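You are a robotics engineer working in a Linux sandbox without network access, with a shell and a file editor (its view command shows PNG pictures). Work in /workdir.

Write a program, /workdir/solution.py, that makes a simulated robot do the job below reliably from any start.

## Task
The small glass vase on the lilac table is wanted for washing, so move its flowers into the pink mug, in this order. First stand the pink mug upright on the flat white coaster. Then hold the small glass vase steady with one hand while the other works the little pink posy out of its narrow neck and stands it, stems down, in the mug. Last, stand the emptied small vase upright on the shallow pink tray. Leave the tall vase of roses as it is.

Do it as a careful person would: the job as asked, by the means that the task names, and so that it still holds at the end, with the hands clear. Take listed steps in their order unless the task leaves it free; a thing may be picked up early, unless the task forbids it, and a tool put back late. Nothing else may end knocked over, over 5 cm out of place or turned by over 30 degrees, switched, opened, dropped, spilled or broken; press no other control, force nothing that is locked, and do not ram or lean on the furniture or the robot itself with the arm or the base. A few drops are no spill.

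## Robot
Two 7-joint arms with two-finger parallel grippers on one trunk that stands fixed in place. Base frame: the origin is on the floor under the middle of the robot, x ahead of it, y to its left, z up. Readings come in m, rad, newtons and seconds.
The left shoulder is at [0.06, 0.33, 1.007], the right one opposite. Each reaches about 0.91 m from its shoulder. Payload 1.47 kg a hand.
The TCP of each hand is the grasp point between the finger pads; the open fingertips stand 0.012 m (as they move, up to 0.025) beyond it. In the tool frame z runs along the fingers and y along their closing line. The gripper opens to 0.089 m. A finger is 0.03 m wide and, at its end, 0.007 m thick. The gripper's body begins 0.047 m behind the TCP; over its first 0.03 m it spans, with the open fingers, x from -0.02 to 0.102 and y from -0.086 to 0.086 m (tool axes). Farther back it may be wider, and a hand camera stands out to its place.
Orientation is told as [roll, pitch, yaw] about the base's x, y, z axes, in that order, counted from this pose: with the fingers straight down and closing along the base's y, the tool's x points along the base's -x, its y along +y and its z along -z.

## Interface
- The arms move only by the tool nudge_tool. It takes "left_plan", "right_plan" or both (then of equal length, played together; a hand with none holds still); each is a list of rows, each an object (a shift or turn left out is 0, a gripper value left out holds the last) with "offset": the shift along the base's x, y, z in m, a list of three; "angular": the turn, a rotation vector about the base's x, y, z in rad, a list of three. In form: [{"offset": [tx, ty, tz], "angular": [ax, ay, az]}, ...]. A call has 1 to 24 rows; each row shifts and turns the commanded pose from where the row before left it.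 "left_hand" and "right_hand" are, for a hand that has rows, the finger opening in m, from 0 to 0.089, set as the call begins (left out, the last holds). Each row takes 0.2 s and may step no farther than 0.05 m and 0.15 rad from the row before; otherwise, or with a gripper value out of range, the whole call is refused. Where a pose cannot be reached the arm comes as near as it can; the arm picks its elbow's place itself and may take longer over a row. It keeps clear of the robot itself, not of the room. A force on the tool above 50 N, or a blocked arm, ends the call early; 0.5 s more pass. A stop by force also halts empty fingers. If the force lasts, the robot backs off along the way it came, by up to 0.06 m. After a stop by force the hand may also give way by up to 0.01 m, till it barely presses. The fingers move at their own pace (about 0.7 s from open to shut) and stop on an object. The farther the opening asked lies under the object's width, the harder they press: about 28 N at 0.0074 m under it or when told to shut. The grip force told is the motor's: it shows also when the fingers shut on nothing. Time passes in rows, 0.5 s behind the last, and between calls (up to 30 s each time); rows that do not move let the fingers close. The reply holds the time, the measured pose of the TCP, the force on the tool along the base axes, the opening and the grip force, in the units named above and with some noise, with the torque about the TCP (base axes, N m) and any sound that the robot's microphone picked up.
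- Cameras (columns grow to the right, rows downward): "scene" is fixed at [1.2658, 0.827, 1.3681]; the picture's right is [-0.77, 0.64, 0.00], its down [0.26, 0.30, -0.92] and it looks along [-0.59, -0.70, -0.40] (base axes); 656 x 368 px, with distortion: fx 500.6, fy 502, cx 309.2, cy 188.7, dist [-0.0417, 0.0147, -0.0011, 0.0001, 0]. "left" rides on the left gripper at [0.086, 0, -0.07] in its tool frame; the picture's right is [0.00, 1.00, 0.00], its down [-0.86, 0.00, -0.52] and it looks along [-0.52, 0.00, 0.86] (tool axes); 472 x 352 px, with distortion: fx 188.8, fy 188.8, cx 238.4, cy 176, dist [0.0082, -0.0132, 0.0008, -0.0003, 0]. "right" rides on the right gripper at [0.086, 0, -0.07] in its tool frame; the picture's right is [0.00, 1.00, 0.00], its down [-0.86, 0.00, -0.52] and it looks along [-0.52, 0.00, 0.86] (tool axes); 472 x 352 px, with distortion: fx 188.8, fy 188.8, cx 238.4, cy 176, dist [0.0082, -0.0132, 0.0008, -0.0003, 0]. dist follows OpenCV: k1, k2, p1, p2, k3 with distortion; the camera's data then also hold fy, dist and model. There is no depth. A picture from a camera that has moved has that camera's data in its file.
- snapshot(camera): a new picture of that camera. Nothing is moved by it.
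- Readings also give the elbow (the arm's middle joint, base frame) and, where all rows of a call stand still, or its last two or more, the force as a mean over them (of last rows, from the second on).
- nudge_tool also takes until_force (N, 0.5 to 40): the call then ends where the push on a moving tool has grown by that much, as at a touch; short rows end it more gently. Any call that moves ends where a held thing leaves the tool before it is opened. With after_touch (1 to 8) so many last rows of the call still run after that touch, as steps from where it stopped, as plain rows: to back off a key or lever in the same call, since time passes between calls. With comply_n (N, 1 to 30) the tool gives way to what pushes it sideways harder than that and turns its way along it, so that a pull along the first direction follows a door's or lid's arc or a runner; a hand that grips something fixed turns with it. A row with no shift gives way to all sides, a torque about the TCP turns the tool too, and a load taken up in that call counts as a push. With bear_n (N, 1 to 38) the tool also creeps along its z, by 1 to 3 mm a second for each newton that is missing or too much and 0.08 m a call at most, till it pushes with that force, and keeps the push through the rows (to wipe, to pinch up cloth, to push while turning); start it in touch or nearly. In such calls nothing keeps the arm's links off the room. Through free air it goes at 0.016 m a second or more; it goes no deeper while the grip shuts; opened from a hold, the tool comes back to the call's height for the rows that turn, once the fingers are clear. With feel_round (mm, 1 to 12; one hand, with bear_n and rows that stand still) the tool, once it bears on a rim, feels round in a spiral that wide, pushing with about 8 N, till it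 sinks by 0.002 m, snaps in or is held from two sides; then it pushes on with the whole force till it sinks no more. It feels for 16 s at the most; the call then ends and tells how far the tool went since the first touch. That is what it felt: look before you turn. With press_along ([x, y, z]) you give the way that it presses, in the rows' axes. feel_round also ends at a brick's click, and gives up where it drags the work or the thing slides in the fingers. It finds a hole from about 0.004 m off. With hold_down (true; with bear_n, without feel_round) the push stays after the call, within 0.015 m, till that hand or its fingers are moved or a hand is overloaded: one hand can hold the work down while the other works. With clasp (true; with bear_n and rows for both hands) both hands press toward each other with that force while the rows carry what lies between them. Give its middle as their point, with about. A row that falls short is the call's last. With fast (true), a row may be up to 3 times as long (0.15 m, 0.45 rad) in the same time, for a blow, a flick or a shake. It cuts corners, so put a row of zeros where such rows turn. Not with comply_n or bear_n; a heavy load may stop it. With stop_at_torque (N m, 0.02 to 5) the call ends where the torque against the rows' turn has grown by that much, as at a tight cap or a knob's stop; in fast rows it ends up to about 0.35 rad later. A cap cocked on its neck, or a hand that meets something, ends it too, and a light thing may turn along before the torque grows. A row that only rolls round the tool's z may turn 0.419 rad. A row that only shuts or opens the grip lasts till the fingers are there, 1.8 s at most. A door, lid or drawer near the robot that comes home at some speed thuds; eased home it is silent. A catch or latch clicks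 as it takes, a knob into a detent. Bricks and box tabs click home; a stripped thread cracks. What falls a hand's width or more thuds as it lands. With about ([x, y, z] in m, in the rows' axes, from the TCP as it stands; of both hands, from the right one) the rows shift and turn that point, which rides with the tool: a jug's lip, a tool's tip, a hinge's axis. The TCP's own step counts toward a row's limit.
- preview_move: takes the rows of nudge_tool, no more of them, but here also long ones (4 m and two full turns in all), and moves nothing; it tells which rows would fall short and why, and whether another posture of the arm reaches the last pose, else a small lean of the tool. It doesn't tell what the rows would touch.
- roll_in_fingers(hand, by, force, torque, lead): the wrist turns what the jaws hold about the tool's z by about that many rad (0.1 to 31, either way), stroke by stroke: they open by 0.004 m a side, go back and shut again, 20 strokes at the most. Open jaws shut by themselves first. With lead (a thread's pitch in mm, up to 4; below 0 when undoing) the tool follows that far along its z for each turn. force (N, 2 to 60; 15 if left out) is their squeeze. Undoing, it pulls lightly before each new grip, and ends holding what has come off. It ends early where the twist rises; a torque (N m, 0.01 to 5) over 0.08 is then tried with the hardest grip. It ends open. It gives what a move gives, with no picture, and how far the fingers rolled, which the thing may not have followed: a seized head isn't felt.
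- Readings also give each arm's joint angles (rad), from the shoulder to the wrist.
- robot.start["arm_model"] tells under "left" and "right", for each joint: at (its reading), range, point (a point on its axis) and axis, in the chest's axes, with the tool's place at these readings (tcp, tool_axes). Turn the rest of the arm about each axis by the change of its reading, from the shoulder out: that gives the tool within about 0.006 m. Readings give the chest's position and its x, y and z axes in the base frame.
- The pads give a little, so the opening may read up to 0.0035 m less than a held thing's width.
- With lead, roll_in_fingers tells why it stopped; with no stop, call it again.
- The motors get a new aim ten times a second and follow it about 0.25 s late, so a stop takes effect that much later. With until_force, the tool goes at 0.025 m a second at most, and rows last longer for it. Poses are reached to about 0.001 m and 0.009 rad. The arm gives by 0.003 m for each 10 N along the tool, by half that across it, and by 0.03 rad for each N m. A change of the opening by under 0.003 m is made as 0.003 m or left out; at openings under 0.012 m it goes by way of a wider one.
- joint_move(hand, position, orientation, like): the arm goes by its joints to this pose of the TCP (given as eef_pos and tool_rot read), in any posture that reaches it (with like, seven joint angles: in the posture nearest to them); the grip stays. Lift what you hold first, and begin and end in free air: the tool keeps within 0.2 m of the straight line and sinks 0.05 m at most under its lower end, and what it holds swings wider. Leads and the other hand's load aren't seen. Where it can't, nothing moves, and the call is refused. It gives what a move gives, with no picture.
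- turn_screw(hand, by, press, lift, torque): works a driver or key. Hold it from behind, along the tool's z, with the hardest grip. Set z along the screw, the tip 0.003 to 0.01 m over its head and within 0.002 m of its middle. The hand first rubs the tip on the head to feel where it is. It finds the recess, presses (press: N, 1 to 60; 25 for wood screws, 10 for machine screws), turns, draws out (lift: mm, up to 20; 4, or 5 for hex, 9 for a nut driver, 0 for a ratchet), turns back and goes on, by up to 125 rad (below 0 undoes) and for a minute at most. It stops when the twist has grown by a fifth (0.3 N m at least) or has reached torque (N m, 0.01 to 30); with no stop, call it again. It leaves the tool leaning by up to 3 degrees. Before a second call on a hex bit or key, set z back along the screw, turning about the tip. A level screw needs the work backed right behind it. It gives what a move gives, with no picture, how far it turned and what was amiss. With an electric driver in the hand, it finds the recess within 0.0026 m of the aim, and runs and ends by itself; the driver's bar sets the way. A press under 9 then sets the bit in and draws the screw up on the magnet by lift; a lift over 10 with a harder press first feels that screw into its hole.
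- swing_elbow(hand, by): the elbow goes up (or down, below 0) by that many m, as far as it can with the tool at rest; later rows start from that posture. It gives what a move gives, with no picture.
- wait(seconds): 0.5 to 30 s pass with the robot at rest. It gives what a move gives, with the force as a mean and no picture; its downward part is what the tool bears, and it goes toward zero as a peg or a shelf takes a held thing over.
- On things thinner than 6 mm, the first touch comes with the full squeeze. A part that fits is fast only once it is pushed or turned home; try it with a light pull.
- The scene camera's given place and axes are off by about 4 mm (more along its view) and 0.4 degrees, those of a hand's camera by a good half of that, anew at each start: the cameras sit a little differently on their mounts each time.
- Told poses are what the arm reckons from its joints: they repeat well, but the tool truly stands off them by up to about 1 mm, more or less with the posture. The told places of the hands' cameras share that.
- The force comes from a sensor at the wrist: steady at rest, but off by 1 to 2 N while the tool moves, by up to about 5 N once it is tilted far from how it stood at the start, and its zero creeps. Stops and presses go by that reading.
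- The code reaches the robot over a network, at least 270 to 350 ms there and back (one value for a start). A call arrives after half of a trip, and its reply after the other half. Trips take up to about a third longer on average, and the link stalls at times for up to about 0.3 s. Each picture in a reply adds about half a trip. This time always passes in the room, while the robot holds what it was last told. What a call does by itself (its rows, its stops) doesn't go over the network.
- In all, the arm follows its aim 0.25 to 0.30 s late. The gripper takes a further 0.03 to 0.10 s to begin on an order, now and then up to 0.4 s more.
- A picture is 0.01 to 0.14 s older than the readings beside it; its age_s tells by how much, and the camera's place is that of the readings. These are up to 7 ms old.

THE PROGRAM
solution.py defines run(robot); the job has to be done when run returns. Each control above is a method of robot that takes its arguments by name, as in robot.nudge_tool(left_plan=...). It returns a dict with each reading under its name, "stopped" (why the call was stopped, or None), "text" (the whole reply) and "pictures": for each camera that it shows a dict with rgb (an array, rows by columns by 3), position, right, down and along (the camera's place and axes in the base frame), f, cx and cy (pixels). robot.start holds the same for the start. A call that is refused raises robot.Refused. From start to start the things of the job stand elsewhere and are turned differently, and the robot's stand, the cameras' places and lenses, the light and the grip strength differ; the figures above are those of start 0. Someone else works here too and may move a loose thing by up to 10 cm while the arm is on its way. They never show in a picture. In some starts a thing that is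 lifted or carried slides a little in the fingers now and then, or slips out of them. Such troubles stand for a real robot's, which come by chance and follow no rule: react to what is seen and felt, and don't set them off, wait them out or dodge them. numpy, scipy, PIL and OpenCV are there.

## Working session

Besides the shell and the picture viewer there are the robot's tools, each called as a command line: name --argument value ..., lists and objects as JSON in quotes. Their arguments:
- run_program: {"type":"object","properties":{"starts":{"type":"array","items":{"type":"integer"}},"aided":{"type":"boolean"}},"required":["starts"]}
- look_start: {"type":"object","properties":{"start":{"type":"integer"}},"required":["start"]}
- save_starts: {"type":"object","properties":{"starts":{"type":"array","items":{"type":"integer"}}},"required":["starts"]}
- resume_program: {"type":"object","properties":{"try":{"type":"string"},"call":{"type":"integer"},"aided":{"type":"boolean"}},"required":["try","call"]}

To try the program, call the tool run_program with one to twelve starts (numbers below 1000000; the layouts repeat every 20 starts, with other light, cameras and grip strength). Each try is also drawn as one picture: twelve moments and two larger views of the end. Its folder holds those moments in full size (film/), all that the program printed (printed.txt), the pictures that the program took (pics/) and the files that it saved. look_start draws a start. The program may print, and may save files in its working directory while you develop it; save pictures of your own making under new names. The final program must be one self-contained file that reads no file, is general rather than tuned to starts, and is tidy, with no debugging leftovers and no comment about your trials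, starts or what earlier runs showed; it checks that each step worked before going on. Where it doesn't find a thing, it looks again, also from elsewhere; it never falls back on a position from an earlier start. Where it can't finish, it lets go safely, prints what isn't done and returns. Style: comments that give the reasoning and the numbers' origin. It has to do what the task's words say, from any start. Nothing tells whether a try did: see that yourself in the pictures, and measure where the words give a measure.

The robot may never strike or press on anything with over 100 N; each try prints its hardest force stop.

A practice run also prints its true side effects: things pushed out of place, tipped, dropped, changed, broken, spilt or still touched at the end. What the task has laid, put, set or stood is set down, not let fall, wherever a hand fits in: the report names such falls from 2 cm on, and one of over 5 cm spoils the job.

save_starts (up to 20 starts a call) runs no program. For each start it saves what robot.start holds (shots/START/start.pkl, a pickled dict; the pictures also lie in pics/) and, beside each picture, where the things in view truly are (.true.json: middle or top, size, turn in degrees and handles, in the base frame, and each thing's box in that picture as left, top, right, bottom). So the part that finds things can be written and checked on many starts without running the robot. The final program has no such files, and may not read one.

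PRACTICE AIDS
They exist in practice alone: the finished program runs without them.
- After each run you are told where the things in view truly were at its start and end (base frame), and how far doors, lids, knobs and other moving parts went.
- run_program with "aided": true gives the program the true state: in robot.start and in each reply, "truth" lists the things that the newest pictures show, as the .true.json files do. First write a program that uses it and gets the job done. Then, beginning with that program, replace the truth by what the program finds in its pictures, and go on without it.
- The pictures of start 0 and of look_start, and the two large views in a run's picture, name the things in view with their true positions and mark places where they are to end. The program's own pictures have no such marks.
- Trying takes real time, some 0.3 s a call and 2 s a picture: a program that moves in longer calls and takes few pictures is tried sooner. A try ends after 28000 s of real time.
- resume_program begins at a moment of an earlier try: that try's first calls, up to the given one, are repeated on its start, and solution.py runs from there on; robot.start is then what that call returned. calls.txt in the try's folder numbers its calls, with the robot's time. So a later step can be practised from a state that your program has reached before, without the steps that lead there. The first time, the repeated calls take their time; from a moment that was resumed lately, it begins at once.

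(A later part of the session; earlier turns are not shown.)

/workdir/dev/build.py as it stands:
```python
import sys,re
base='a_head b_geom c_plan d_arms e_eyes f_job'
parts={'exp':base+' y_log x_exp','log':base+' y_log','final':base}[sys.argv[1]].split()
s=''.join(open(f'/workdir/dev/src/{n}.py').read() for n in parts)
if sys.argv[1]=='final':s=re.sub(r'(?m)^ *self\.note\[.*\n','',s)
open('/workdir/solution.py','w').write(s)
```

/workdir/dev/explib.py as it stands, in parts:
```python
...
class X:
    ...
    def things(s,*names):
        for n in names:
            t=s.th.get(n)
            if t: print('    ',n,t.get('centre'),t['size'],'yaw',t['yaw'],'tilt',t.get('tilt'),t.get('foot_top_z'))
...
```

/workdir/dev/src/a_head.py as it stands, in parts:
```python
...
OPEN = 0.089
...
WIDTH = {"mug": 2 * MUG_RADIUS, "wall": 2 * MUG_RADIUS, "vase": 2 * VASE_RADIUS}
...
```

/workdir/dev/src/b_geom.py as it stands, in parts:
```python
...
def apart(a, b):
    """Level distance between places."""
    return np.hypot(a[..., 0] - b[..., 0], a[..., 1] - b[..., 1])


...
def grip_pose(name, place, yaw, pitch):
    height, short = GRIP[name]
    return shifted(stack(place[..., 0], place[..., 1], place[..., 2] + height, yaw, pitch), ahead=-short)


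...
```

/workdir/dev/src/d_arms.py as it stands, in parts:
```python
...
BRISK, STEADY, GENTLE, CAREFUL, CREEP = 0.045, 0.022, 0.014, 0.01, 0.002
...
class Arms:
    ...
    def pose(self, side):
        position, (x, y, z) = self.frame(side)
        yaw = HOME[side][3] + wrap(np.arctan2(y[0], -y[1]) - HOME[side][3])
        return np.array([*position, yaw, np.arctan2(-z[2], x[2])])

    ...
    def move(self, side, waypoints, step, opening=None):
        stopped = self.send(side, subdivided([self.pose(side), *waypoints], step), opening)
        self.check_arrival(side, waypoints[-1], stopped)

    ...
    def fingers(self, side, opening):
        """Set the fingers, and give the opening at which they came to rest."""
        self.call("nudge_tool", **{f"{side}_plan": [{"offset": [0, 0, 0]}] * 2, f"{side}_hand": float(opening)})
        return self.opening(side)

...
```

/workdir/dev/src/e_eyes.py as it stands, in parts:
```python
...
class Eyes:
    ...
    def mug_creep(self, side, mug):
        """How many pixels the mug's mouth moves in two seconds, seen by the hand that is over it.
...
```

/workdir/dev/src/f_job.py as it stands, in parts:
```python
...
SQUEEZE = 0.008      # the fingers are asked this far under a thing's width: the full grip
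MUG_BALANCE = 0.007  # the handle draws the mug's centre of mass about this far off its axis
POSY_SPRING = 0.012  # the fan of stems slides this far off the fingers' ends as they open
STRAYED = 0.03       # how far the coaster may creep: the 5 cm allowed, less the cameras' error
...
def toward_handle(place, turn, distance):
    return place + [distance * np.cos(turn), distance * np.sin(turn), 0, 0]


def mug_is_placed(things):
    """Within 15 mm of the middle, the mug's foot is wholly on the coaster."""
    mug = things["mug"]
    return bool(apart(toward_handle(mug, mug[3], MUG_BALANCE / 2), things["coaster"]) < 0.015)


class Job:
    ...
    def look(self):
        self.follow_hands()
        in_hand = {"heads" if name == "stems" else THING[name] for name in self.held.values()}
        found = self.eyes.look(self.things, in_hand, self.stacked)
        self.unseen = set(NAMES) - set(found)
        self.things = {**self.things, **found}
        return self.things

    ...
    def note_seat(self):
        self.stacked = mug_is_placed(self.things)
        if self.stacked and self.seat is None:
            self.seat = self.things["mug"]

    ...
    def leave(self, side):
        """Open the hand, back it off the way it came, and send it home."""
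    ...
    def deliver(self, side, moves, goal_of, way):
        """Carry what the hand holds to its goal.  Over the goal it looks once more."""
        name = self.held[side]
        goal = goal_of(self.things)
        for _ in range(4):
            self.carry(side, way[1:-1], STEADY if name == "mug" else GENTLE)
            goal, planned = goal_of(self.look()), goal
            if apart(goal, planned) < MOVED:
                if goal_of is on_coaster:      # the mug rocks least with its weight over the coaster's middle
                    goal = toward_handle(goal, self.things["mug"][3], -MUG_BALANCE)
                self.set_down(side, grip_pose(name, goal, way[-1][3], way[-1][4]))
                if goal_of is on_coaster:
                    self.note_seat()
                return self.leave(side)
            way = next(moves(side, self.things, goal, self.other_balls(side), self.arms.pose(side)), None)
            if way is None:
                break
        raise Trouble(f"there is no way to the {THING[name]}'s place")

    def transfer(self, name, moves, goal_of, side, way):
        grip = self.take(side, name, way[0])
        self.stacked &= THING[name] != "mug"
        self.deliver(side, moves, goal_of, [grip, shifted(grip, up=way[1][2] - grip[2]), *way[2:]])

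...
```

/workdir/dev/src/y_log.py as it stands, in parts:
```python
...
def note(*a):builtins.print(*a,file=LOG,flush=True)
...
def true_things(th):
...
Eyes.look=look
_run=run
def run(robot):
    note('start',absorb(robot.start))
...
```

run_program --starts '[63,44]' --aided true

```text
start 63: the program ran to its end; ended at 212 s after 156 calls; force stops 0; side effects: none; picture: runs/032_start63/film.png
truly, at the start (base frame, m): mug middle [0.503, -0.165, 0.809], turned 151.0 degrees; coaster middle [0.821, -0.059, 0.763], turned 99.0 degrees; small glass vase middle [0.75, 0.04, 0.795], turned -90.0 degrees; pink posy middle [0.75, 0.034, 0.835], turned -90.0 degrees; staff mug top [0.519, -0.174, 0.768], turned 151.0 degrees; nib drying tray middle [0.65, 0.22, 0.768], turned -90.0 degrees
truly, at the end (base frame, m): mug middle [0.87, -0.033, 0.812], turned 58.0 degrees; coaster middle [0.86, -0.046, 0.763], turned 99.0 degrees; small glass vase middle [0.75, 0.04, 0.795], turned -90.0 degrees; pink posy middle [0.75, 0.034, 0.835], turned -90.0 degrees; staff mug top [0.86, -0.048, 0.772], turned 58.0 degrees; nib drying tray middle [0.65, 0.22, 0.768], turned -90.0 degrees

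start 44: the program ran to its end; ended at 257 s after 194 calls; force stops 0; side effects: none; picture: runs/032_start44/film.png
truly, at the start (base frame, m): mug middle [0.568, -0.152, 0.808], turned 101.0 degrees; coaster middle [0.778, -0.11, 0.763], turned 78.0 degrees; small glass vase middle [0.75, -0.01, 0.795], turned -90.0 degrees; pink posy middle [0.75, -0.016, 0.835], turned -90.0 degrees; staff mug top [0.571, -0.17, 0.768], turned 101.0 degrees; nib drying tray middle [0.65, 0.17, 0.768], turned -90.0 degrees
truly, at the end (base frame, m): mug middle [0.79, -0.082, 0.812], turned 53.0 degrees; coaster middle [0.78, -0.096, 0.763], turned 77.0 degrees; small glass vase middle [0.75, -0.01, 0.795], turned -90.0 degrees; pink posy middle [0.75, -0.016, 0.836], turned -88.0 degrees; staff mug top [0.779, -0.096, 0.772], turned 53.0 degrees; nib drying tray middle [0.65, 0.17, 0.768], turned -90.0 degrees
```

```bash
cd /workdir; grep -h "##" runs/032_*/log.txt | cut -c4-90
```

```text
X - want-6 o78.8 f24 px 3.19 off[-7 -2] rel20 at[ 783 -109]
X b want-6 o78.8 f17 px 5.95 off[-6  1] rel21 at[ 783 -102]
X c want-6 o78.8 f23 px 0.02 off[-6  1] rel22 at[783 -99]
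X a want-6 o78.5 f24 px 0.04 off[-6  2] rel22 at[ 783 -100]
X c want-6 o78.5 f23 px 0.02 off[-6  1] rel22 at[ 783 -100]
X b want-6 o78.1 f17 px 0.02 off[-6  1] rel22 at[ 783 -100]
X a want-6 o78.1 f28 px 0.07 off[-6  1] rel23 at[ 783 -100]
X b want-6 o78.1 f16 px 0.04 off[-6  1] rel22 at[ 783 -100]
X a want-6 o78.1 f28 px 0.03 off[-6  1] rel22 at[ 783 -100]
X c want-6 o78.1 f28 px 0.02 off[-6  1] rel22 at[ 783 -100]
X - want-10 o78.1 f27 px 3.24 off[-8  0] rel23 at[780 -99]
X a want-10 o78.1 f27 px 0.73 off[-8  0] rel23 at[779 -98]
X b want-10 o78.1 f16 px 0.04 off[-8  0] rel23 at[780 -97]
X c want-10 o78.1 f28 px 0.03 off[-8  0] rel23 at[780 -97]
X a want-10 o78.1 f28 px 0.06 off[-8  0] rel23 at[780 -97]
X c want-10 o78.1 f28 px 0.01 off[-8  0] rel23 at[780 -97]
X b want-10 o78.1 f16 px 0.01 off[-9  0] rel23 at[780 -96]
X b want-10 o78.1 f16 px 0.02 off[-9  0] rel23 at[780 -96]
X c want-10 o78.1 f28 px 0.03 off[-9  0] rel23 at[780 -96]
X a want-10 o78.1 f28 px 0.03 off[-9  0] rel23 at[780 -96]
X - want-2 o78.1 f28 px 0.05 off[-2  2] rel23 at[781 -96]
X c want-2 o78.1 f28 px 0.05 off[-2  0] rel24 at[780 -96]
X a want-2 o78.1 f27 px 0.09 off[-2  0] rel24 at[780 -96]
X b want-2 o78.1 f16 px 0.04 off[-2  0] rel24 at[780 -96]
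X a want-2 o78.1 f28 px 0.00 off[-2  0] rel24 at[780 -96]
X b want-2 o78.1 f17 px 0.05 off[-2  0] rel24 at[780 -96]
X c want-2 o78.1 f28 px 0.03 off[-2  0] rel24 at[780 -96]
X c want-2 o78.1 f28 px 0.01 off[-2  0] rel24 at[780 -96]
X b want-2 o77.8 f17 px 0.03 off[-2  0] rel24 at[780 -96]
X a want-2 o77.8 f27 px 0.06 off[-2  0] rel24 at[780 -96]
X - want-6 o77.9 f28 px 4.09 off[-6 -1] rel38 at[827 -59]
X a want-6 o77.6 f27 px 0.04 off[-6 -2] rel38 at[827 -59]
X b want-6 o77.6 f16 px 0.04 off[-6 -2] rel38 at[827 -59]
X c want-6 o77.6 f28 px 0.07 off[-6 -2] rel38 at[827 -59]
X b want-6 o77.6 f16 px 0.04 off[-6 -2] rel38 at[827 -59]
X c want-6 o77.6 f27 px 0.04 off[-6 -2] rel38 at[827 -59]
X a want-6 o77.6 f28 px 0.05 off[-6 -2] rel38 at[827 -59]
X b want-6 o77.6 f18 px 0.02 off[-6 -3] rel38 at[827 -59]
X c want-6 o77.6 f28 px 0.03 off[-6 -2] rel38 at[827 -59]
X a want-6 o77.6 f27 px 0.02 off[-6 -3] rel38 at[827 -59]
X - want-10 o77.6 f27 px 1.71 off[-10   0] rel38 at[827 -59]
X c want-10 o77.6 f28 px 0.71 off[-9  0] rel38 at[827 -59]
X b want-10 o77.6 f17 px 0.71 off[-8  1] rel38 at[828 -60]
X a want-10 o77.6 f27 px 0.68 off[-9  0] rel38 at[826 -59]
X c want-10 o77.6 f27 px 1.72 off[-8  0] rel38 at[826 -60]
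X a want-10 o77.6 f28 px 2.31 off[-8  0] rel38 at[828 -59]
X b want-10 o77.6 f1 px 3.95 off[-8 -1] rel40 at[834 -59]
X b want-10 o77.6 f17 px 3.76 off[-8 -1] rel40 at[841 -59]
X a want-10 o77.6 f27 px 5.25 off[-7 -2] rel40 at[845 -58]
X c want-10 o77.6 f28 px 6.14 off[-8 -1] rel40 at[855 -57]
X - want-2 o77.6 f28 px 5.15 off[-3  0] rel40 at[859 -52]
X b want-2 o77.9 f16 px 0.04 off[-3 -1] rel41 at[860 -46]
the right hand did not get where it was sent (out of reach)
```

```bash
cd /workdir/dev; cp src/x_exp.py x_exp_032.py; python - <<'EOF'
s=open('src/f_job.py').read()
s=s.replace('''MUG_BALANCE = 0.007  # the handle draws the mug's centre of mass about this far off its axis
''','''MUG_BALANCE = 0.004  # the handle draws the mug's centre of mass about this far off its axis
AT_REST = 0.25       # pixels: twice what the camera's grain does to the measure of creep
''')
s=s.replace('''                if goal_of is on_coaster:
                    self.note_seat()
                return self.leave(side)
''','''                if goal_of is on_coaster:
                    self.note_seat()
                    if name == "mug":
                        self.let_mug_rest(side)
                return self.leave(side)
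''')
s=s.replace('''    def transfer(self, name''','''    def let_mug_rest(self, side):
        """The mug drops by a hair as the fingers give up its weight, and may go on rocking on the light
        coaster, so that the two creep over the cloth.  A second grip, which bears nothing, stills it."""
        grip = self.arms.pose(side)
        self.arms.fingers(side, OPEN)
        del self.held[side]
        for _ in range(4):
            for opening in (WIDTH["mug"] - SQUEEZE, OPEN):
                self.arms.fingers(side, opening)
            if self.eyes.mug_creep(side, self.things["mug"]) < AT_REST:
                return
            grip[:2] = grip_pose("mug", self.look()["mug"], grip[3], grip[4])[:2]
            self.arms.move(side, [grip], CAREFUL)

    def transfer(self, name''')
s=s.replace('apart(toward_handle(mug, mug[3], MUG_BALANCE / 2), things["coaster"]) < 0.015','apart(toward_handle(mug, mug[3], MUG_BALANCE), things["coaster"]) < 0.015')
open('src/f_job.py','w').write(s)
s=open('src/y_log.py').read()
s=s.replace('''_run=run
''','''_creep=Eyes.mug_creep
def creep(self,side,mug):
    c=_creep(self,side,mug);o=''
    if TH:
        T=true_things(TH);h=T['mug'][3];R=np.array([[np.cos(h),-np.sin(h)],[np.sin(h),np.cos(h)]]);o=np.round(R.T@(T['mug']-T['coaster'])[:2]*1000).astype(int)
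    note('## creep %.2f off%s'%(c,o));return c
Eyes.mug_creep=creep
_run=run
''')
open('src/y_log.py','w').write(s)
EOF
python build.py log; grep -n "look 1[3-9]\|Starting\|preview\|deliver\|leave" ../runs/029_start63/log.txt | sed -n 1,40p | cut -c1-200 | tail -n 16
```

```text
53:look 13  h 2,14 m -0,8 v -2,4 t -5,1 c -2,11
54:## Starting over: no hand can bring the vase to its place.
55:look 14  h -1,18 m -1,9 v -2,4 t -5,1 c -3,13
56:## Starting over: no hand can bring the vase to its place.
57:look 15  h -10,16 m -1,9 v -2,4 t -5,1 c -3,13
58:## Starting over: no hand can bring the vase to its place.
59:look 16  h -12,16 m -1,10 v -2,4 t -5,1 c -3,14
60:## Starting over: no hand can bring the vase to its place.
61:look 17  h -3,18 m -1,10 v -2,4 t -5,1 c -3,14 BAD
62:## Starting over: no hand can bring the vase to its place.
63:look 18  h 1,19 m -1,8 v -2,4 t -5,1 c -3,12
64:## Starting over: no hand can bring the vase to its place.
65:look 19  h 1,20 m -0,8 v -2,4 t -5,1 c -2,12
66:## Starting over: no hand can bring the vase to its place.
68:## Starting over: no hand can bring the vase to its place.
70:## Starting over: no hand can bring the vase to its place.
```

```bash
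cd /workdir/dev; cat plantest.py; cat key.sh; sed -n 1,60p ptrack.py
```

```text
"""dry run of the job's planning with a fake robot"""
import sys,time
from kin import truth
exec(''.join(open(f'/workdir/dev/src/{n}.py').read() for n in ['a_head','b_geom','c_plan','d_arms','f_job']))
def world(i):
    th=truth(i);T={}
    t=th['mug'];a=deg(t['yaw']);T['mug']=np.array([t['centre'][0]-.019*np.cos(a),t['centre'][1]-.019*np.sin(a),TABLE,a])
    for n,k in (('coaster','coaster'),('tray','nib drying tray'),('vase','small glass vase')):
        T[n]=np.array([*th[k]['centre'][:2],TABLE,deg(th[k]['yaw']) if n!='vase' else 0])
    T['heads']=T['vase']+[0,0,HEADS_ABOVE_FOOT,0];return T
def f(p):return '(%.2f %.2f y%d p%d)'%(p[0],p[1],np.degrees(p[3]),round(np.degrees(p[4])))
class FA:
    def can_follow(s,*a):return True
    def balls(s,side):return arm_balls(side,HOME[side],OPEN)
class Done(Exception):pass
class Dry(Job):
    def __init__(s,T):s.things=T;s.arms=FA();s.out='';s.made_room=False
    def transfer(s,name,moves,goal_of,side,way):
        T=s.things;s.out+=f'{side[0]}:{name}{f(way[0])}>{f(way[-1])}{len(way)} '
        if name=='mug':T['mug']=carried('mug',way[-1],T['mug'][3]-way[0][3]);T['mug'][:2]=toward_handle(T['mug'],T['mug'][3],-MUG_BALANCE)[:2]
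        else:T['vase']=carried('vase',way[-1])*[1,1,1,0];T['heads']=T['vase']+[0,0,HEADS_ABOVE_FOOT,0]
    def take(s,side,name,hold):
        T=s.things;h,p,w=next(two_hand_plans(T,T['vase']));s.out+='L%d R%d in%d '%tuple(np.degrees([h[3],p[3],w[-1][3]]))
        T['heads']=T['mug']+[0,0,0.115,0]
        w=next(vase_moves('left',T,on_tray(T),s.arms.balls('right'),h),None);s.out+='NO TRAY' if w is None else 'tray%d/%d'%(np.degrees(w[-1][3]),len(w))
        T['vase']=on_tray(T);g=T['mug'];T['mug']=g+[.02,-.03,0,0];T['heads']=T['mug']+[0,0,0.115,0];T['coaster']=T['coaster']+[.02,-.03,0,0]
        s.out+=' slide:%s'%((s.find_way('wall',wall_moves,g) or 'NO')[0]);raise Done
def sim(T):
    j=Dry(T)
    for k in range(8):
        try:j.move_posy() if mug_is_placed(T) else j.move_mug()
        except Done:break
        except Trouble as t:j.out+='TROUBLE '+str(t)+' '
    return j.out
if __name__=='__main__':
    for i in range(20):
        t=time.time();r=sim(world(i));print(i,r,'%.0fs'%(time.time()-t))
#!/bin/bash
# key lines of the logs of a run number
for d in $(ls -d /workdir/runs/$1*|sort -V); do echo "== $(basename $d)"; grep -E "${2:-^##|^END|refuses}" $d/log.txt | sed -E 's/ (coa|mug)\[[^]]*\] y-?[0-9]+ t[01]\b//g' | cut -c1-${3:-200}; done
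"""tracking over recorded looks"""
from ptest import *
class Rob:
    start={}
    def snapshot(self,camera):return {'pictures':{camera:self.l['pics'][camera]}}
def errs(n,p,T):
    e=1000*(p-T[n])[:2];a=0
    if n=='mug':a=np.degrees(wrap(p[3]-T[n][3]))
    if n in SYMMETRY:s=SYMMETRY[n];a=np.degrees((p[3]-T[n][3]+s/2)%s-s/2)
    return e,a
def track(fn):
    R=Rob();A=Arms(R);E=Eyes(A);things={};rec=[];prev={}
    for i,l in enumerate(load(fn)):
        R.l=l;A.readings=dict(l['readings']);T=true_things(l['truth']);E.note={}
        inh=set()
        for s,n in l['held'].items():
            n={'stems':'heads'}.get(n,n);inh.add(n)
            if n=='vase' and apart(T['heads'],T['vase'])<.035 and A.pose(s)[2]>.815:inh.add('heads')
        for n in inh|set(prev):things[n]=T[n].copy()
        if 'heads' in prev and 'heads' not in inh and apart(T['heads'],T['mug'])<.06:things['heads']=T['mug']+[0,0,.118,0]
        if 'vase' in things and apart(things['vase'],T['tray'])<.03:things['vase'][2]=TABLE+.003
        prev=inh;t0=time.process_time()
        things=E.look(things,inh);dt=time.process_time()-t0
        for n in NAMES:
            if n in inh:continue
            rec.append(dict(run=name(fn),i=i,where=l['where'],held=l['held'],n=n,note=E.note.get(n),dt=dt,e=errs(n,things[n],T) if n in things else None,T=T,poses={s:A.pose(s) for s in HOME}))
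    return rec
if __name__=='__main__':
    from multiprocessing import Pool
    cv2.setNumThreads(1)
    rec=sum(Pool(2).map(track,runs(*sys.argv[1:])),[]);pickle.dump(rec,open('/tmp/rec.pkl','wb'))
    print('time',np.percentile([r['dt'] for r in rec],[50,90,100]).round(2))
    for n in NAMES:
        R=[r for r in rec if r['n']==n];ok=[r for r in R if r['e']]
        print(n,len(R),'missing',len(R)-len(ok),'err',np.percentile([np.hypot(*r['e'][0]) for r in ok],[50,90,99,100]).round(1),'ang',np.percentile([abs(r['e'][1]) for r in ok],[50,90,99,100]).round(0),
          'q',np.percentile([r['note'][0] for r in ok if r['note'][0]!='G'],[1,10,50]).round(2),'global',sum('G' in r['note'] and r['i']>0 for r in R))
    k=0
    for r in rec:
        if r['e'] is None or np.hypot(*r['e'][0])>{'heads':28}.get(r['n'],9) or abs(r['e'][1])>14:
            k+=1
            if k<45:print(r['run'],r['i'],r['where'][1][:12],list(r['held'].values()),r['n'],r['e'] and (r['e'][0].round().tolist(),round(r['e'][1])),[x if isinstance(x,str) else round(float(x),2) for x in r['note']])
    print(k,'bad')
```

run_program --starts '[62,64,66,69,70,71,73,75,77,78,79,83]' --aided true

```text
start 62: the program ran to its end; ended at 141 s after 101 calls; force stops 0; side effects: coaster was pushed out of place; picture: runs/033_start62/film.png
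truly, at the start (base frame, m): mug middle [0.492, -0.012, 0.808], turned 58.0 degrees; coaster middle [0.877, 0.018, 0.763], turned -131.0 degrees; small glass vase middle [0.75, 0.09, 0.795], turned -90.0 degrees; pink posy middle [0.75, 0.084, 0.835], turned -90.0 degrees; staff mug top [0.482, -0.027, 0.768], turned 58.0 degrees; nib drying tray middle [0.65, 0.27, 0.768], turned -90.0 degrees
truly, at the end (base frame, m): mug middle [1.02, 0.103, 0.812], turned 69.0 degrees; coaster middle [1.011, 0.08, 0.763], turned -100.0 degrees; small glass vase middle [0.785, 0.226, 0.795], turned -133.0 degrees; pink posy middle [0.78, 0.222, 0.836], turned -134.0 degrees; staff mug top [1.014, 0.086, 0.772], turned 69.0 degrees; nib drying tray middle [0.65, 0.27, 0.768], turned -90.0 degrees
truly, parts that move: lilac table near leaf first support bar slides from 0 (shut) to 420 (open) mm: 0 at the start, 0 to 0 on the way, 0 at the end
Starting over: the left hand did not get where it was sent (out of reach).
Starting over: there is no spot where both hands reach the vase.
Starting over: there is no spot where both hands reach the vase.
Starting over: there is no spot where both hands reach the vase.
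Starting over: there is no spot where both hands reach the vase.
Starting over: there is no spot where both hands reach the vase.
Starting over: there is no spot where both hands reach the vase.
Starting over: there is no spot where both hands reach the vase.
Starting over: there is no spot where both hands reach the vase.
Starting over: there is no spot where both hands reach the vase.
Starting over: there is no spot where both hands reach the vase.
Not done: the posy is not in the mug; the small vase is not on the tray; the coaster has crept from its place.

start 64: the program ran to its end; ended at 202 s after 132 calls; force stops 0; side effects: none; picture: runs/033_start64/film.png
truly, at the start (base frame, m): mug middle [0.568, -0.152, 0.808], turned 101.0 degrees; coaster middle [0.778, -0.11, 0.763], turned 78.0 degrees; small glass vase middle [0.75, -0.01, 0.795], turned -90.0 degrees; pink posy middle [0.75, -0.016, 0.835], turned -90.0 degrees; staff mug top [0.571, -0.17, 0.768], turned 101.0 degrees; nib drying tray middle [0.65, 0.17, 0.768], turned -90.0 degrees
truly, at the end (base frame, m): mug middle [0.785, -0.108, 0.812], turned 42.0 degrees; coaster middle [0.773, -0.12, 0.763], turned 81.0 degrees; small glass vase middle [0.651, 0.173, 0.799], turned -77.0 degrees; pink posy middle [0.773, -0.137, 0.841], turned -36.0 degrees; staff mug top [0.772, -0.12, 0.772], turned 42.0 degrees; nib drying tray middle [0.65, 0.17, 0.768], turned -90.0 degrees
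Done: the posy stands in the mug on the coaster, and the vase on the tray.

start 66: the program ran to its end; ended at 162 s after 112 calls; force stops 0; side effects: none; picture: runs/033_start66/film.png
truly, at the start (base frame, m): mug middle [0.587, -0.156, 0.809], turned 68.0 degrees; coaster middle [0.755, -0.068, 0.763], turned 35.0 degrees; small glass vase middle [0.75, 0.04, 0.795], turned -90.0 degrees; pink posy middle [0.75, 0.034, 0.835], turned -90.0 degrees; staff mug top [0.58, -0.173, 0.768], turned 68.0 degrees; nib drying tray middle [0.65, 0.22, 0.768], turned -90.0 degrees
truly, at the end (base frame, m): mug middle [0.767, -0.041, 0.812], turned 35.0 degrees; coaster middle [0.76, -0.043, 0.763], turned 34.0 degrees; small glass vase middle [0.66, 0.223, 0.799], turned -79.0 degrees; pink posy middle [0.748, -0.066, 0.839], turned -173.0 degrees; staff mug top [0.753, -0.051, 0.772], turned 35.0 degrees; nib drying tray middle [0.65, 0.22, 0.768], turned -90.0 degrees
Done: the posy stands in the mug on the coaster, and the vase on the tray.

start 69: the program ran to its end; ended at 145 s after 110 calls; force stops 0; side effects: coaster was pushed out of place; picture: runs/033_start69/film.png
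truly, at the start (base frame, m): mug middle [0.489, 0.081, 0.808], turned -68.0 degrees; coaster middle [0.809, -0.07, 0.763], turned 10.0 degrees; small glass vase middle [0.75, 0.04, 0.795], turned -90.0 degrees; pink posy middle [0.75, 0.034, 0.835], turned -90.0 degrees; staff mug top [0.482, 0.098, 0.768], turned -68.0 degrees; nib drying tray middle [0.65, 0.22, 0.768], turned -90.0 degrees
truly, at the end (base frame, m): mug middle [0.884, 0.11, 0.812], turned 6.0 degrees; coaster middle [0.865, 0.092, 0.763], turned 1.0 degrees; small glass vase middle [0.75, 0.041, 0.795], turned -88.0 degrees; pink posy middle [0.743, 0.046, 0.838], turned -63.0 degrees; staff mug top [0.866, 0.108, 0.772], turned 6.0 degrees; nib drying tray middle [0.65, 0.221, 0.768], turned -90.0 degrees
Starting over: something is in the left hand's way.
Starting over: there is no spot where both hands reach the vase.
Starting over: no hand can bring the mug to the coaster.
Starting over: no hand can bring the mug to the coaster.
Starting over: no hand can bring the mug to the coaster.
Starting over: no hand can bring the mug to the coaster.
Starting over: no hand can bring the mug to the coaster.
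Starting over: no hand can bring the mug to the coaster.
Starting over: no hand can bring the mug to the coaster.
Starting over: no hand can bring the mug to the coaster.
Starting over: no hand can bring the mug to the coaster.
Not done: the posy is not in the mug; the small vase is not on the tray; the coaster has crept from its place.

start 70: the program ran to its end; ended at 197 s after 141 calls; force stops 0; side effects: coaster was pushed out of place; picture: runs/033_start70/film.png
truly, at the start (base frame, m): mug middle [0.541, -0.06, 0.808], turned -80.0 degrees; coaster middle [0.874, -0.125, 0.763], turned 53.0 degrees; small glass vase middle [0.75, -0.06, 0.795], turned -90.0 degrees; pink posy middle [0.75, -0.066, 0.835], turned -90.0 degrees; staff mug top [0.538, -0.042, 0.768], turned -80.0 degrees; nib drying tray middle [0.65, 0.12, 0.768], turned -90.0 degrees
truly, at the end (base frame, m): mug middle [0.88, -0.046, 0.812], turned 32.0 degrees; coaster middle [0.871, -0.053, 0.763], turned 65.0 degrees; small glass vase middle [0.79, 0.075, 0.795], turned -76.0 degrees; pink posy middle [0.883, -0.066, 0.866], turned -180.0 degrees; staff mug top [0.865, -0.056, 0.772], turned 32.0 degrees; nib drying tray middle [0.65, 0.12, 0.768], turned -90.0 degrees
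Starting over: the posy did not stay in the mug.
Not done: the posy is not in the mug; the small vase is not on the tray; the coaster has crept from its place; the posy has fallen.

start 71: the program ran to its end; ended at 193 s after 130 calls; force stops 0; side effects: none; picture: runs/033_start71/film.png
truly, at the start (base frame, m): mug middle [0.522, 0.062, 0.809], turned 80.0 degrees; coaster middle [0.886, -0.115, 0.763], turned -97.0 degrees; small glass vase middle [0.75, -0.06, 0.795], turned -90.0 degrees; pink posy middle [0.75, -0.066, 0.835], turned -90.0 degrees; staff mug top [0.519, 0.045, 0.768], turned 80.0 degrees; nib drying tray middle [0.65, 0.12, 0.768], turned -90.0 degrees
truly, at the end (base frame, m): mug middle [0.912, -0.093, 0.812], turned 34.0 degrees; coaster middle [0.899, -0.1, 0.763], turned -97.0 degrees; small glass vase middle [0.646, 0.124, 0.799], turned -81.0 degrees; pink posy middle [0.91, -0.099, 0.839], turned -31.0 degrees; staff mug top [0.897, -0.103, 0.772], turned 34.0 degrees; nib drying tray middle [0.65, 0.12, 0.768], turned -90.0 degrees
Done: the posy stands in the mug on the coaster, and the vase on the tray.

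start 73: the program ran to its end; ended at 239 s after 199 calls; force stops 0; side effects: none; picture: runs/033_start73/film.png
truly, at the start (base frame, m): mug middle [0.52, -0.106, 0.809], turned 164.0 degrees; coaster middle [0.708, -0.131, 0.764], turned -91.0 degrees; small glass vase middle [0.75, 0.09, 0.795], turned -90.0 degrees; pink posy middle [0.75, 0.084, 0.835], turned -90.0 degrees; staff mug top [0.538, -0.112, 0.768], turned 164.0 degrees; nib drying tray middle [0.65, 0.27, 0.768], turned -90.0 degrees
truly, at the end (base frame, m): mug middle [0.722, -0.128, 0.813], turned 28.0 degrees; coaster middle [0.709, -0.134, 0.763], turned -99.0 degrees; small glass vase middle [0.653, 0.278, 0.799], turned -31.0 degrees; pink posy middle [0.682, -0.139, 0.852], turned -105.0 degrees; staff mug top [0.707, -0.136, 0.772], turned 28.0 degrees; nib drying tray middle [0.651, 0.27, 0.768], turned -90.0 degrees
Starting over: something is in the left hand's way.
Starting over: something is in the left hand's way.
Starting over: something is in the left hand's way.
Starting over: something is in the left hand's way.
Starting over: something is in the left hand's way.
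Starting over: something is in the left hand's way.
Starting over: something is in the left hand's way.
Starting over: something is in the left hand's way.
Starting over: something is in the left hand's way.
Done: the posy stands in the mug on the coaster, and the vase on the tray.

start 75: the program ran to its end; ended at 248 s after 162 calls; force stops 0; side effects: none; picture: runs/033_start75/film.png
truly, at the start (base frame, m): mug middle [0.631, -0.163, 0.808], turned -100.0 degrees; coaster middle [0.841, -0.11, 0.763], turned -74.0 degrees; small glass vase middle [0.8, -0.01, 0.795], turned -90.0 degrees; pink posy middle [0.8, -0.016, 0.835], turned -90.0 degrees; staff mug top [0.634, -0.145, 0.768], turned -100.0 degrees; nib drying tray middle [0.7, 0.17, 0.768], turned -90.0 degrees
truly, at the end (base frame, m): mug middle [0.841, -0.103, 0.812], turned 32.0 degrees; coaster middle [0.83, -0.109, 0.763], turned -69.0 degrees; small glass vase middle [0.706, 0.168, 0.799], turned -90.0 degrees; pink posy middle [0.815, -0.123, 0.839], turned 162.0 degrees; staff mug top [0.825, -0.112, 0.772], turned 32.0 degrees; nib drying tray middle [0.704, 0.169, 0.768], turned -90.0 degrees
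truly, parts that move: lilac table near leaf first support bar slides from 0 (shut) to 420 (open) mm: 0 at the start, 0 to 0 on the way, 0 at the end; lilac table near leaf second support bar slides from 0 (shut) to 420 (open) mm: 0 at the start, 0 to 0 on the way, 0 at the end
Done: the posy stands in the mug on the coaster, and the vase on the tray.

start 77: the program ran to its end; ended at 179 s after 131 calls; force stops 0; side effects: coaster was pushed out of place; picture: runs/033_start77/film.png
truly, at the start (base frame, m): mug middle [0.571, -0.092, 0.808], turned -154.0 degrees; coaster middle [0.834, -0.075, 0.763], turned -24.0 degrees; small glass vase middle [0.75, 0.04, 0.795], turned -90.0 degrees; pink posy middle [0.75, 0.034, 0.835], turned -90.0 degrees; staff mug top [0.587, -0.084, 0.768], turned -154.0 degrees; nib drying tray middle [0.65, 0.22, 0.768], turned -90.0 degrees
truly, at the end (base frame, m): mug middle [0.989, -0.097, 0.812], turned 26.0 degrees; coaster middle [0.975, -0.089, 0.763], turned -90.0 degrees; small glass vase middle [0.767, 0.138, 0.795], turned -97.0 degrees; pink posy middle [0.774, 0.144, 0.838], turned 169.0 degrees; staff mug top [0.973, -0.105, 0.772], turned 26.0 degrees; nib drying tray middle [0.65, 0.22, 0.768], turned -90.0 degrees
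Starting over: the right hand did not get where it was sent (out of reach).
Starting over: there is no way to the mug.
Starting over: there is no spot where both hands reach the vase.
Starting over: there is no spot where both hands reach the vase.
Starting over: there is no spot where both hands reach the vase.
Starting over: there is no spot where both hands reach the vase.
Starting over: there is no spot where both hands reach the vase.
Starting over: there is no spot where both hands reach the vase.
Starting over: there is no spot where both hands reach the vase.
Starting over: there is no spot where both hands reach the vase.
Starting over: there is no spot where both hands reach the vase.
Not done: the posy is not in the mug; the small vase is not on the tray; the coaster has crept from its place.

start 78: the program ran to its end; ended at 183 s after 122 calls; force stops 0; side effects: none; picture: runs/033_start78/film.png
truly, at the start (base frame, m): mug middle [0.547, -0.142, 0.809], turned 155.0 degrees; coaster middle [0.786, -0.064, 0.763], turned 91.0 degrees; small glass vase middle [0.75, 0.04, 0.795], turned -90.0 degrees; pink posy middle [0.75, 0.034, 0.835], turned -90.0 degrees; staff mug top [0.564, -0.15, 0.768], turned 155.0 degrees; nib drying tray middle [0.65, 0.22, 0.768], turned -90.0 degrees
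truly, at the end (base frame, m): mug middle [0.8, -0.044, 0.812], turned 45.0 degrees; coaster middle [0.788, -0.056, 0.763], turned 91.0 degrees; small glass vase middle [0.65, 0.221, 0.799], turned -85.0 degrees; pink posy middle [0.792, -0.08, 0.852], turned -170.0 degrees; staff mug top [0.787, -0.057, 0.772], turned 45.0 degrees; nib drying tray middle [0.65, 0.22, 0.768], turned -90.0 degrees
Done: the posy stands in the mug on the coaster, and the vase on the tray.

start 79: the program ran to its end; ended at 426 s after 115 calls; force stops 0; side effects: coaster was pushed out of place; picture: runs/033_start79/film.png
truly, at the start (base frame, m): mug middle [0.545, -0.014, 0.808], turned -104.0 degrees; coaster middle [0.7, -0.073, 0.763], turned 59.0 degrees; small glass vase middle [0.75, 0.04, 0.795], turned -90.0 degrees; pink posy middle [0.75, 0.034, 0.835], turned -90.0 degrees; staff mug top [0.549, 0.004, 0.768], turned -104.0 degrees; nib drying tray middle [0.65, 0.22, 0.768], turned -90.0 degrees
truly, at the end (base frame, m): mug middle [0.73, 0.028, 0.812], turned 47.0 degrees; coaster middle [0.719, 0.016, 0.763], turned 63.0 degrees; small glass vase middle [0.787, 0.141, 0.795], turned -133.0 degrees; pink posy middle [0.778, 0.123, 0.834], turned -140.0 degrees; staff mug top [0.717, 0.015, 0.772], turned 47.0 degrees; nib drying tray middle [0.65, 0.22, 0.768], turned -90.0 degrees
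Starting over: the vase slipped from the left hand.
Starting over: there is no spot where both hands reach the vase.
Starting over: there is no spot where both hands reach the vase.
Starting over: there is no spot where both hands reach the vase.
Starting over: there is no spot where both hands reach the vase.
Starting over: there is no spot where both hands reach the vase.
Starting over: there is no spot where both hands reach the vase.
Starting over: there is no spot where both hands reach the vase.
Starting over: there is no spot where both hands reach the vase.
Starting over: there is no spot where both hands reach the vase.
Starting over: there is no spot where both hands reach the vase.
Not done: the posy is not in the mug; the small vase is not on the tray; the coaster has crept from its place.

start 83: the program ran to its end; ended at 152 s after 108 calls; force stops 0; side effects: none; picture: runs/033_start83/film.png
truly, at the start (base frame, m): mug middle [0.503, -0.165, 0.809], turned 151.0 degrees; coaster middle [0.821, -0.059, 0.763], turned 99.0 degrees; small glass vase middle [0.75, 0.04, 0.795], turned -90.0 degrees; pink posy middle [0.75, 0.034, 0.835], turned -90.0 degrees; staff mug top [0.519, -0.174, 0.768], turned 151.0 degrees; nib drying tray middle [0.65, 0.22, 0.768], turned -90.0 degrees
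truly, at the end (base frame, m): mug middle [0.838, -0.035, 0.812], turned 49.0 degrees; coaster middle [0.828, -0.045, 0.763], turned 97.0 degrees; small glass vase middle [0.646, 0.219, 0.799], turned -32.0 degrees; pink posy middle [0.801, -0.055, 0.852], turned -97.0 degrees; staff mug top [0.826, -0.049, 0.772], turned 49.0 degrees; nib drying tray middle [0.65, 0.22, 0.768], turned -90.0 degrees
Done: the posy stands in the mug on the coaster, and the vase on the tray.
```

```bash
cd /workdir/dev; ./key.sh 033 "^##|^END|refuses" 150
```

```text
== 033_start62
## creep 5.70 off[ 3 -3]
## creep 3.79 off[ 6 -2]
## Starting over: the left hand did not get where it was sent (out of reach).
## Starting over: there is no spot where both hands reach the vase.
## Starting over: there is no spot where both hands reach the vase.
## Starting over: there is no spot where both hands reach the vase.
## Starting over: there is no spot where both hands reach the vase.
## Starting over: there is no spot where both hands reach the vase.
## Starting over: there is no spot where both hands reach the vase.
## Starting over: there is no spot where both hands reach the vase.
## Starting over: there is no spot where both hands reach the vase.
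## Starting over: there is no spot where both hands reach the vase.
## Starting over: there is no spot where both hands reach the vase.
## Not done: the posy is not in the mug; the small vase is not on the tray; the coaster has crept from its place.
END coaster drift 147 mug-coa 6 posy tilt 0 posy-mug 271 vase-tray 142 vase tilt 0
== 033_start64
## creep 0.03 off[-2  1]
## Done: the posy stands in the mug on the coaster, and the vase on the tray.
END coaster drift 11 mug-coa 2 posy tilt 4 posy-mug 16 vase-tray 3 vase tilt 1
== 033_start66
## creep 0.05 off[-12  -2]
## Done: the posy stands in the mug on the coaster, and the vase on the tray.
END coaster drift 25 mug-coa 12 posy tilt 3 posy-mug 15 vase-tray 10 vase tilt 1
== 033_start69
## creep 5.96 off[-5  4]
## creep 6.44 off[-4  3]
## creep 5.43 off[-4  3]
## creep 5.72 off[-4  3]
## Starting over: something is in the left hand's way.
## Starting over: there is no spot where both hands reach the vase.
## Starting over: no hand can bring the mug to the coaster.
## Starting over: no hand can bring the mug to the coaster.
## Starting over: no hand can bring the mug to the coaster.
## Starting over: no hand can bring the mug to the coaster.
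## Starting over: no hand can bring the mug to the coaster.
## Starting over: no hand can bring the mug to the coaster.
## Starting over: no hand can bring the mug to the coaster.
## Starting over: no hand can bring the mug to the coaster.
## Starting over: no hand can bring the mug to the coaster.
## Not done: the posy is not in the mug; the small vase is not on the tray; the coaster has crept from its place.
END coaster drift 171 mug-coa 16 posy tilt 20 posy-mug 144 vase-tray 206 vase tilt 0
== 033_start70
preview refuses right (0.54 -0.04 0.84 y-39 p30) (0.54 -0.04 0.88 y-39 p30) (0.78 -0.22 0.88 y54 p30) (0.88 -0.13 0.88 y54 p30) (0.88 -0.13 0.85 y54 p
preview refuses right (0.54 -0.04 0.84 y-29 p30) (0.54 -0.04 0.88 y-29 p30) (0.78 -0.22 0.88 y54 p30) (0.88 -0.13 0.88 y54 p30) (0.88 -0.13 0.85 y54 p
preview refuses right (0.54 -0.04 0.84 y-39 p35) (0.54 -0.04 0.88 y-39 p35) (0.78 -0.22 0.88 y54 p35) (0.88 -0.13 0.88 y54 p35) (0.88 -0.13 0.85 y54 p
preview refuses right (0.54 -0.04 0.84 y-29 p35) (0.54 -0.04 0.88 y-29 p35) (0.78 -0.22 0.88 y54 p35) (0.88 -0.13 0.88 y54 p35) (0.88 -0.13 0.85 y54 p
preview refuses right (0.54 -0.04 0.84 y-49 p35) (0.54 -0.04 0.88 y-49 p35) (0.78 -0.22 0.88 y54 p35) (0.88 -0.13 0.88 y54 p35) (0.88 -0.13 0.85 y54 p
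## creep 2.57 off[-9  0]
## creep 1.30 off[-9  1]
## creep 4.03 off[-8  1]
## creep 0.75 off[-9  1]
## Starting over: the posy did not stay in the mug.
## Not done: the posy is not in the mug; the small vase is not on the tray; the coaster has crept from its place; the posy has fallen.
END coaster drift 72 mug-coa 8 posy tilt 44 posy-mug 22 vase-tray 147 vase tilt 0
== 033_start71
## creep 3.64 off[-5  0]
## creep 3.59 off[-5  0]
## creep 0.04 off[-4 -1]
## Done: the posy stands in the mug on the coaster, and the vase on the tray.
END coaster drift 20 mug-coa 5 posy tilt 4 posy-mug 15 vase-tray 6 vase tilt 1
== 033_start73
## creep 0.61 off[-3 -1]
## creep 0.20 off[-3 -1]
## Starting over: something is in the left hand's way.
## Starting over: something is in the left hand's way.
## Starting over: something is in the left hand's way.
## Starting over: something is in the left hand's way.
## Starting over: something is in the left hand's way.
## Starting over: something is in the left hand's way.
## Starting over: something is in the left hand's way.
## Starting over: something is in the left hand's way.
## Starting over: something is in the left hand's way.
## Done: the posy stands in the mug on the coaster, and the vase on the tray.
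END coaster drift 3 mug-coa 5 posy tilt 3 posy-mug 23 vase-tray 8 vase tilt 1
== 033_start75
preview refuses right (0.64 -0.14 0.84 y-72 p30) (0.64 -0.14 0.88 y-72 p30) (0.67 -0.16 0.88 y-3 p30) (0.84 -0.11 0.88 y66 p30) (0.84 -0.11 0.85 y66 p
preview refuses right (0.64 -0.14 0.84 y-62 p30) (0.64 -0.14 0.88 y-62 p30) (0.67 -0.16 0.88 y2 p30) (0.84 -0.11 0.88 y66 p30) (0.84 -0.11 0.85 y66 p3
preview refuses right (0.64 -0.14 0.84 y-52 p30) (0.64 -0.14 0.88 y-52 p30) (0.67 -0.16 0.88 y7 p30) (0.84 -0.11 0.88 y66 p30) (0.84 -0.11 0.85 y66 p3
## creep 2.89 off[-6  1]
## creep 3.91 off[-6  1]
## creep 4.32 off[-6  1]
## creep 0.01 off[-6  1]
## Done: the posy stands in the mug on the coaster, and the vase on the tray.
END coaster drift 11 mug-coa 7 posy tilt 3 posy-mug 14 vase-tray 2 vase tilt 1
== 033_start77
## creep 6.78 off[-4 -2]
## Starting over: the right hand did not get where it was sent (out of reach).
## Starting over: there is no way to the mug.
## Starting over: there is no spot where both hands reach the vase.
## Starting over: there is no spot where both hands reach the vase.
## Starting over: there is no spot where both hands reach the vase.
## Starting over: there is no spot where both hands reach the vase.
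## Starting over: there is no spot where both hands reach the vase.
## Starting over: there is no spot where both hands reach the vase.
## Starting over: there is no spot where both hands reach the vase.
## Starting over: there is no spot where both hands reach the vase.
## Starting over: there is no spot where both hands reach the vase.
## Not done: the posy is not in the mug; the small vase is not on the tray; the coaster has crept from its place.
END coaster drift 142 mug-coa 17 posy tilt 20 posy-mug 319 vase-tray 143 vase tilt 1
== 033_start78
## creep 5.62 off[-3  0]
## creep 0.06 off[-2  0]
## Done: the posy stands in the mug on the coaster, and the vase on the tray.
END coaster drift 8 mug-coa 2 posy tilt 5 posy-mug 23 vase-tray 1 vase tilt 1
== 033_start79
## Starting over: the vase slipped from the left hand.
## creep 5.15 off[-2  0]
## creep 3.94 off[-1  1]
## creep 4.74 off[-3  1]
## creep 4.07 off[-2  1]
## Starting over: there is no spot where both hands reach the vase.
## Starting over: there is no spot where both hands reach the vase.
## Starting over: there is no spot where both hands reach the vase.
## Starting over: there is no spot where both hands reach the vase.
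## Starting over: there is no spot where both hands reach the vase.
## Starting over: there is no spot where both hands reach the vase.
## Starting over: there is no spot where both hands reach the vase.
## Starting over: there is no spot where both hands reach the vase.
## Starting over: there is no spot where both hands reach the vase.
## Starting over: there is no spot where both hands reach the vase.
## Not done: the posy is not in the mug; the small vase is not on the tray; the coaster has crept from its place.
END coaster drift 91 mug-coa 3 posy tilt 21 posy-mug 110 vase-tray 158 vase tilt 1
== 033_start83
## creep 3.74 off[-3  0]
## creep 5.27 off[-3 -1]
## creep 0.03 off[-3  1]
## Done: the posy stands in the mug on the coaster, and the vase on the tray.
END coaster drift 16 mug-coa 5 posy tilt 5 posy-mug 25 vase-tray 4 vase tilt 1
```

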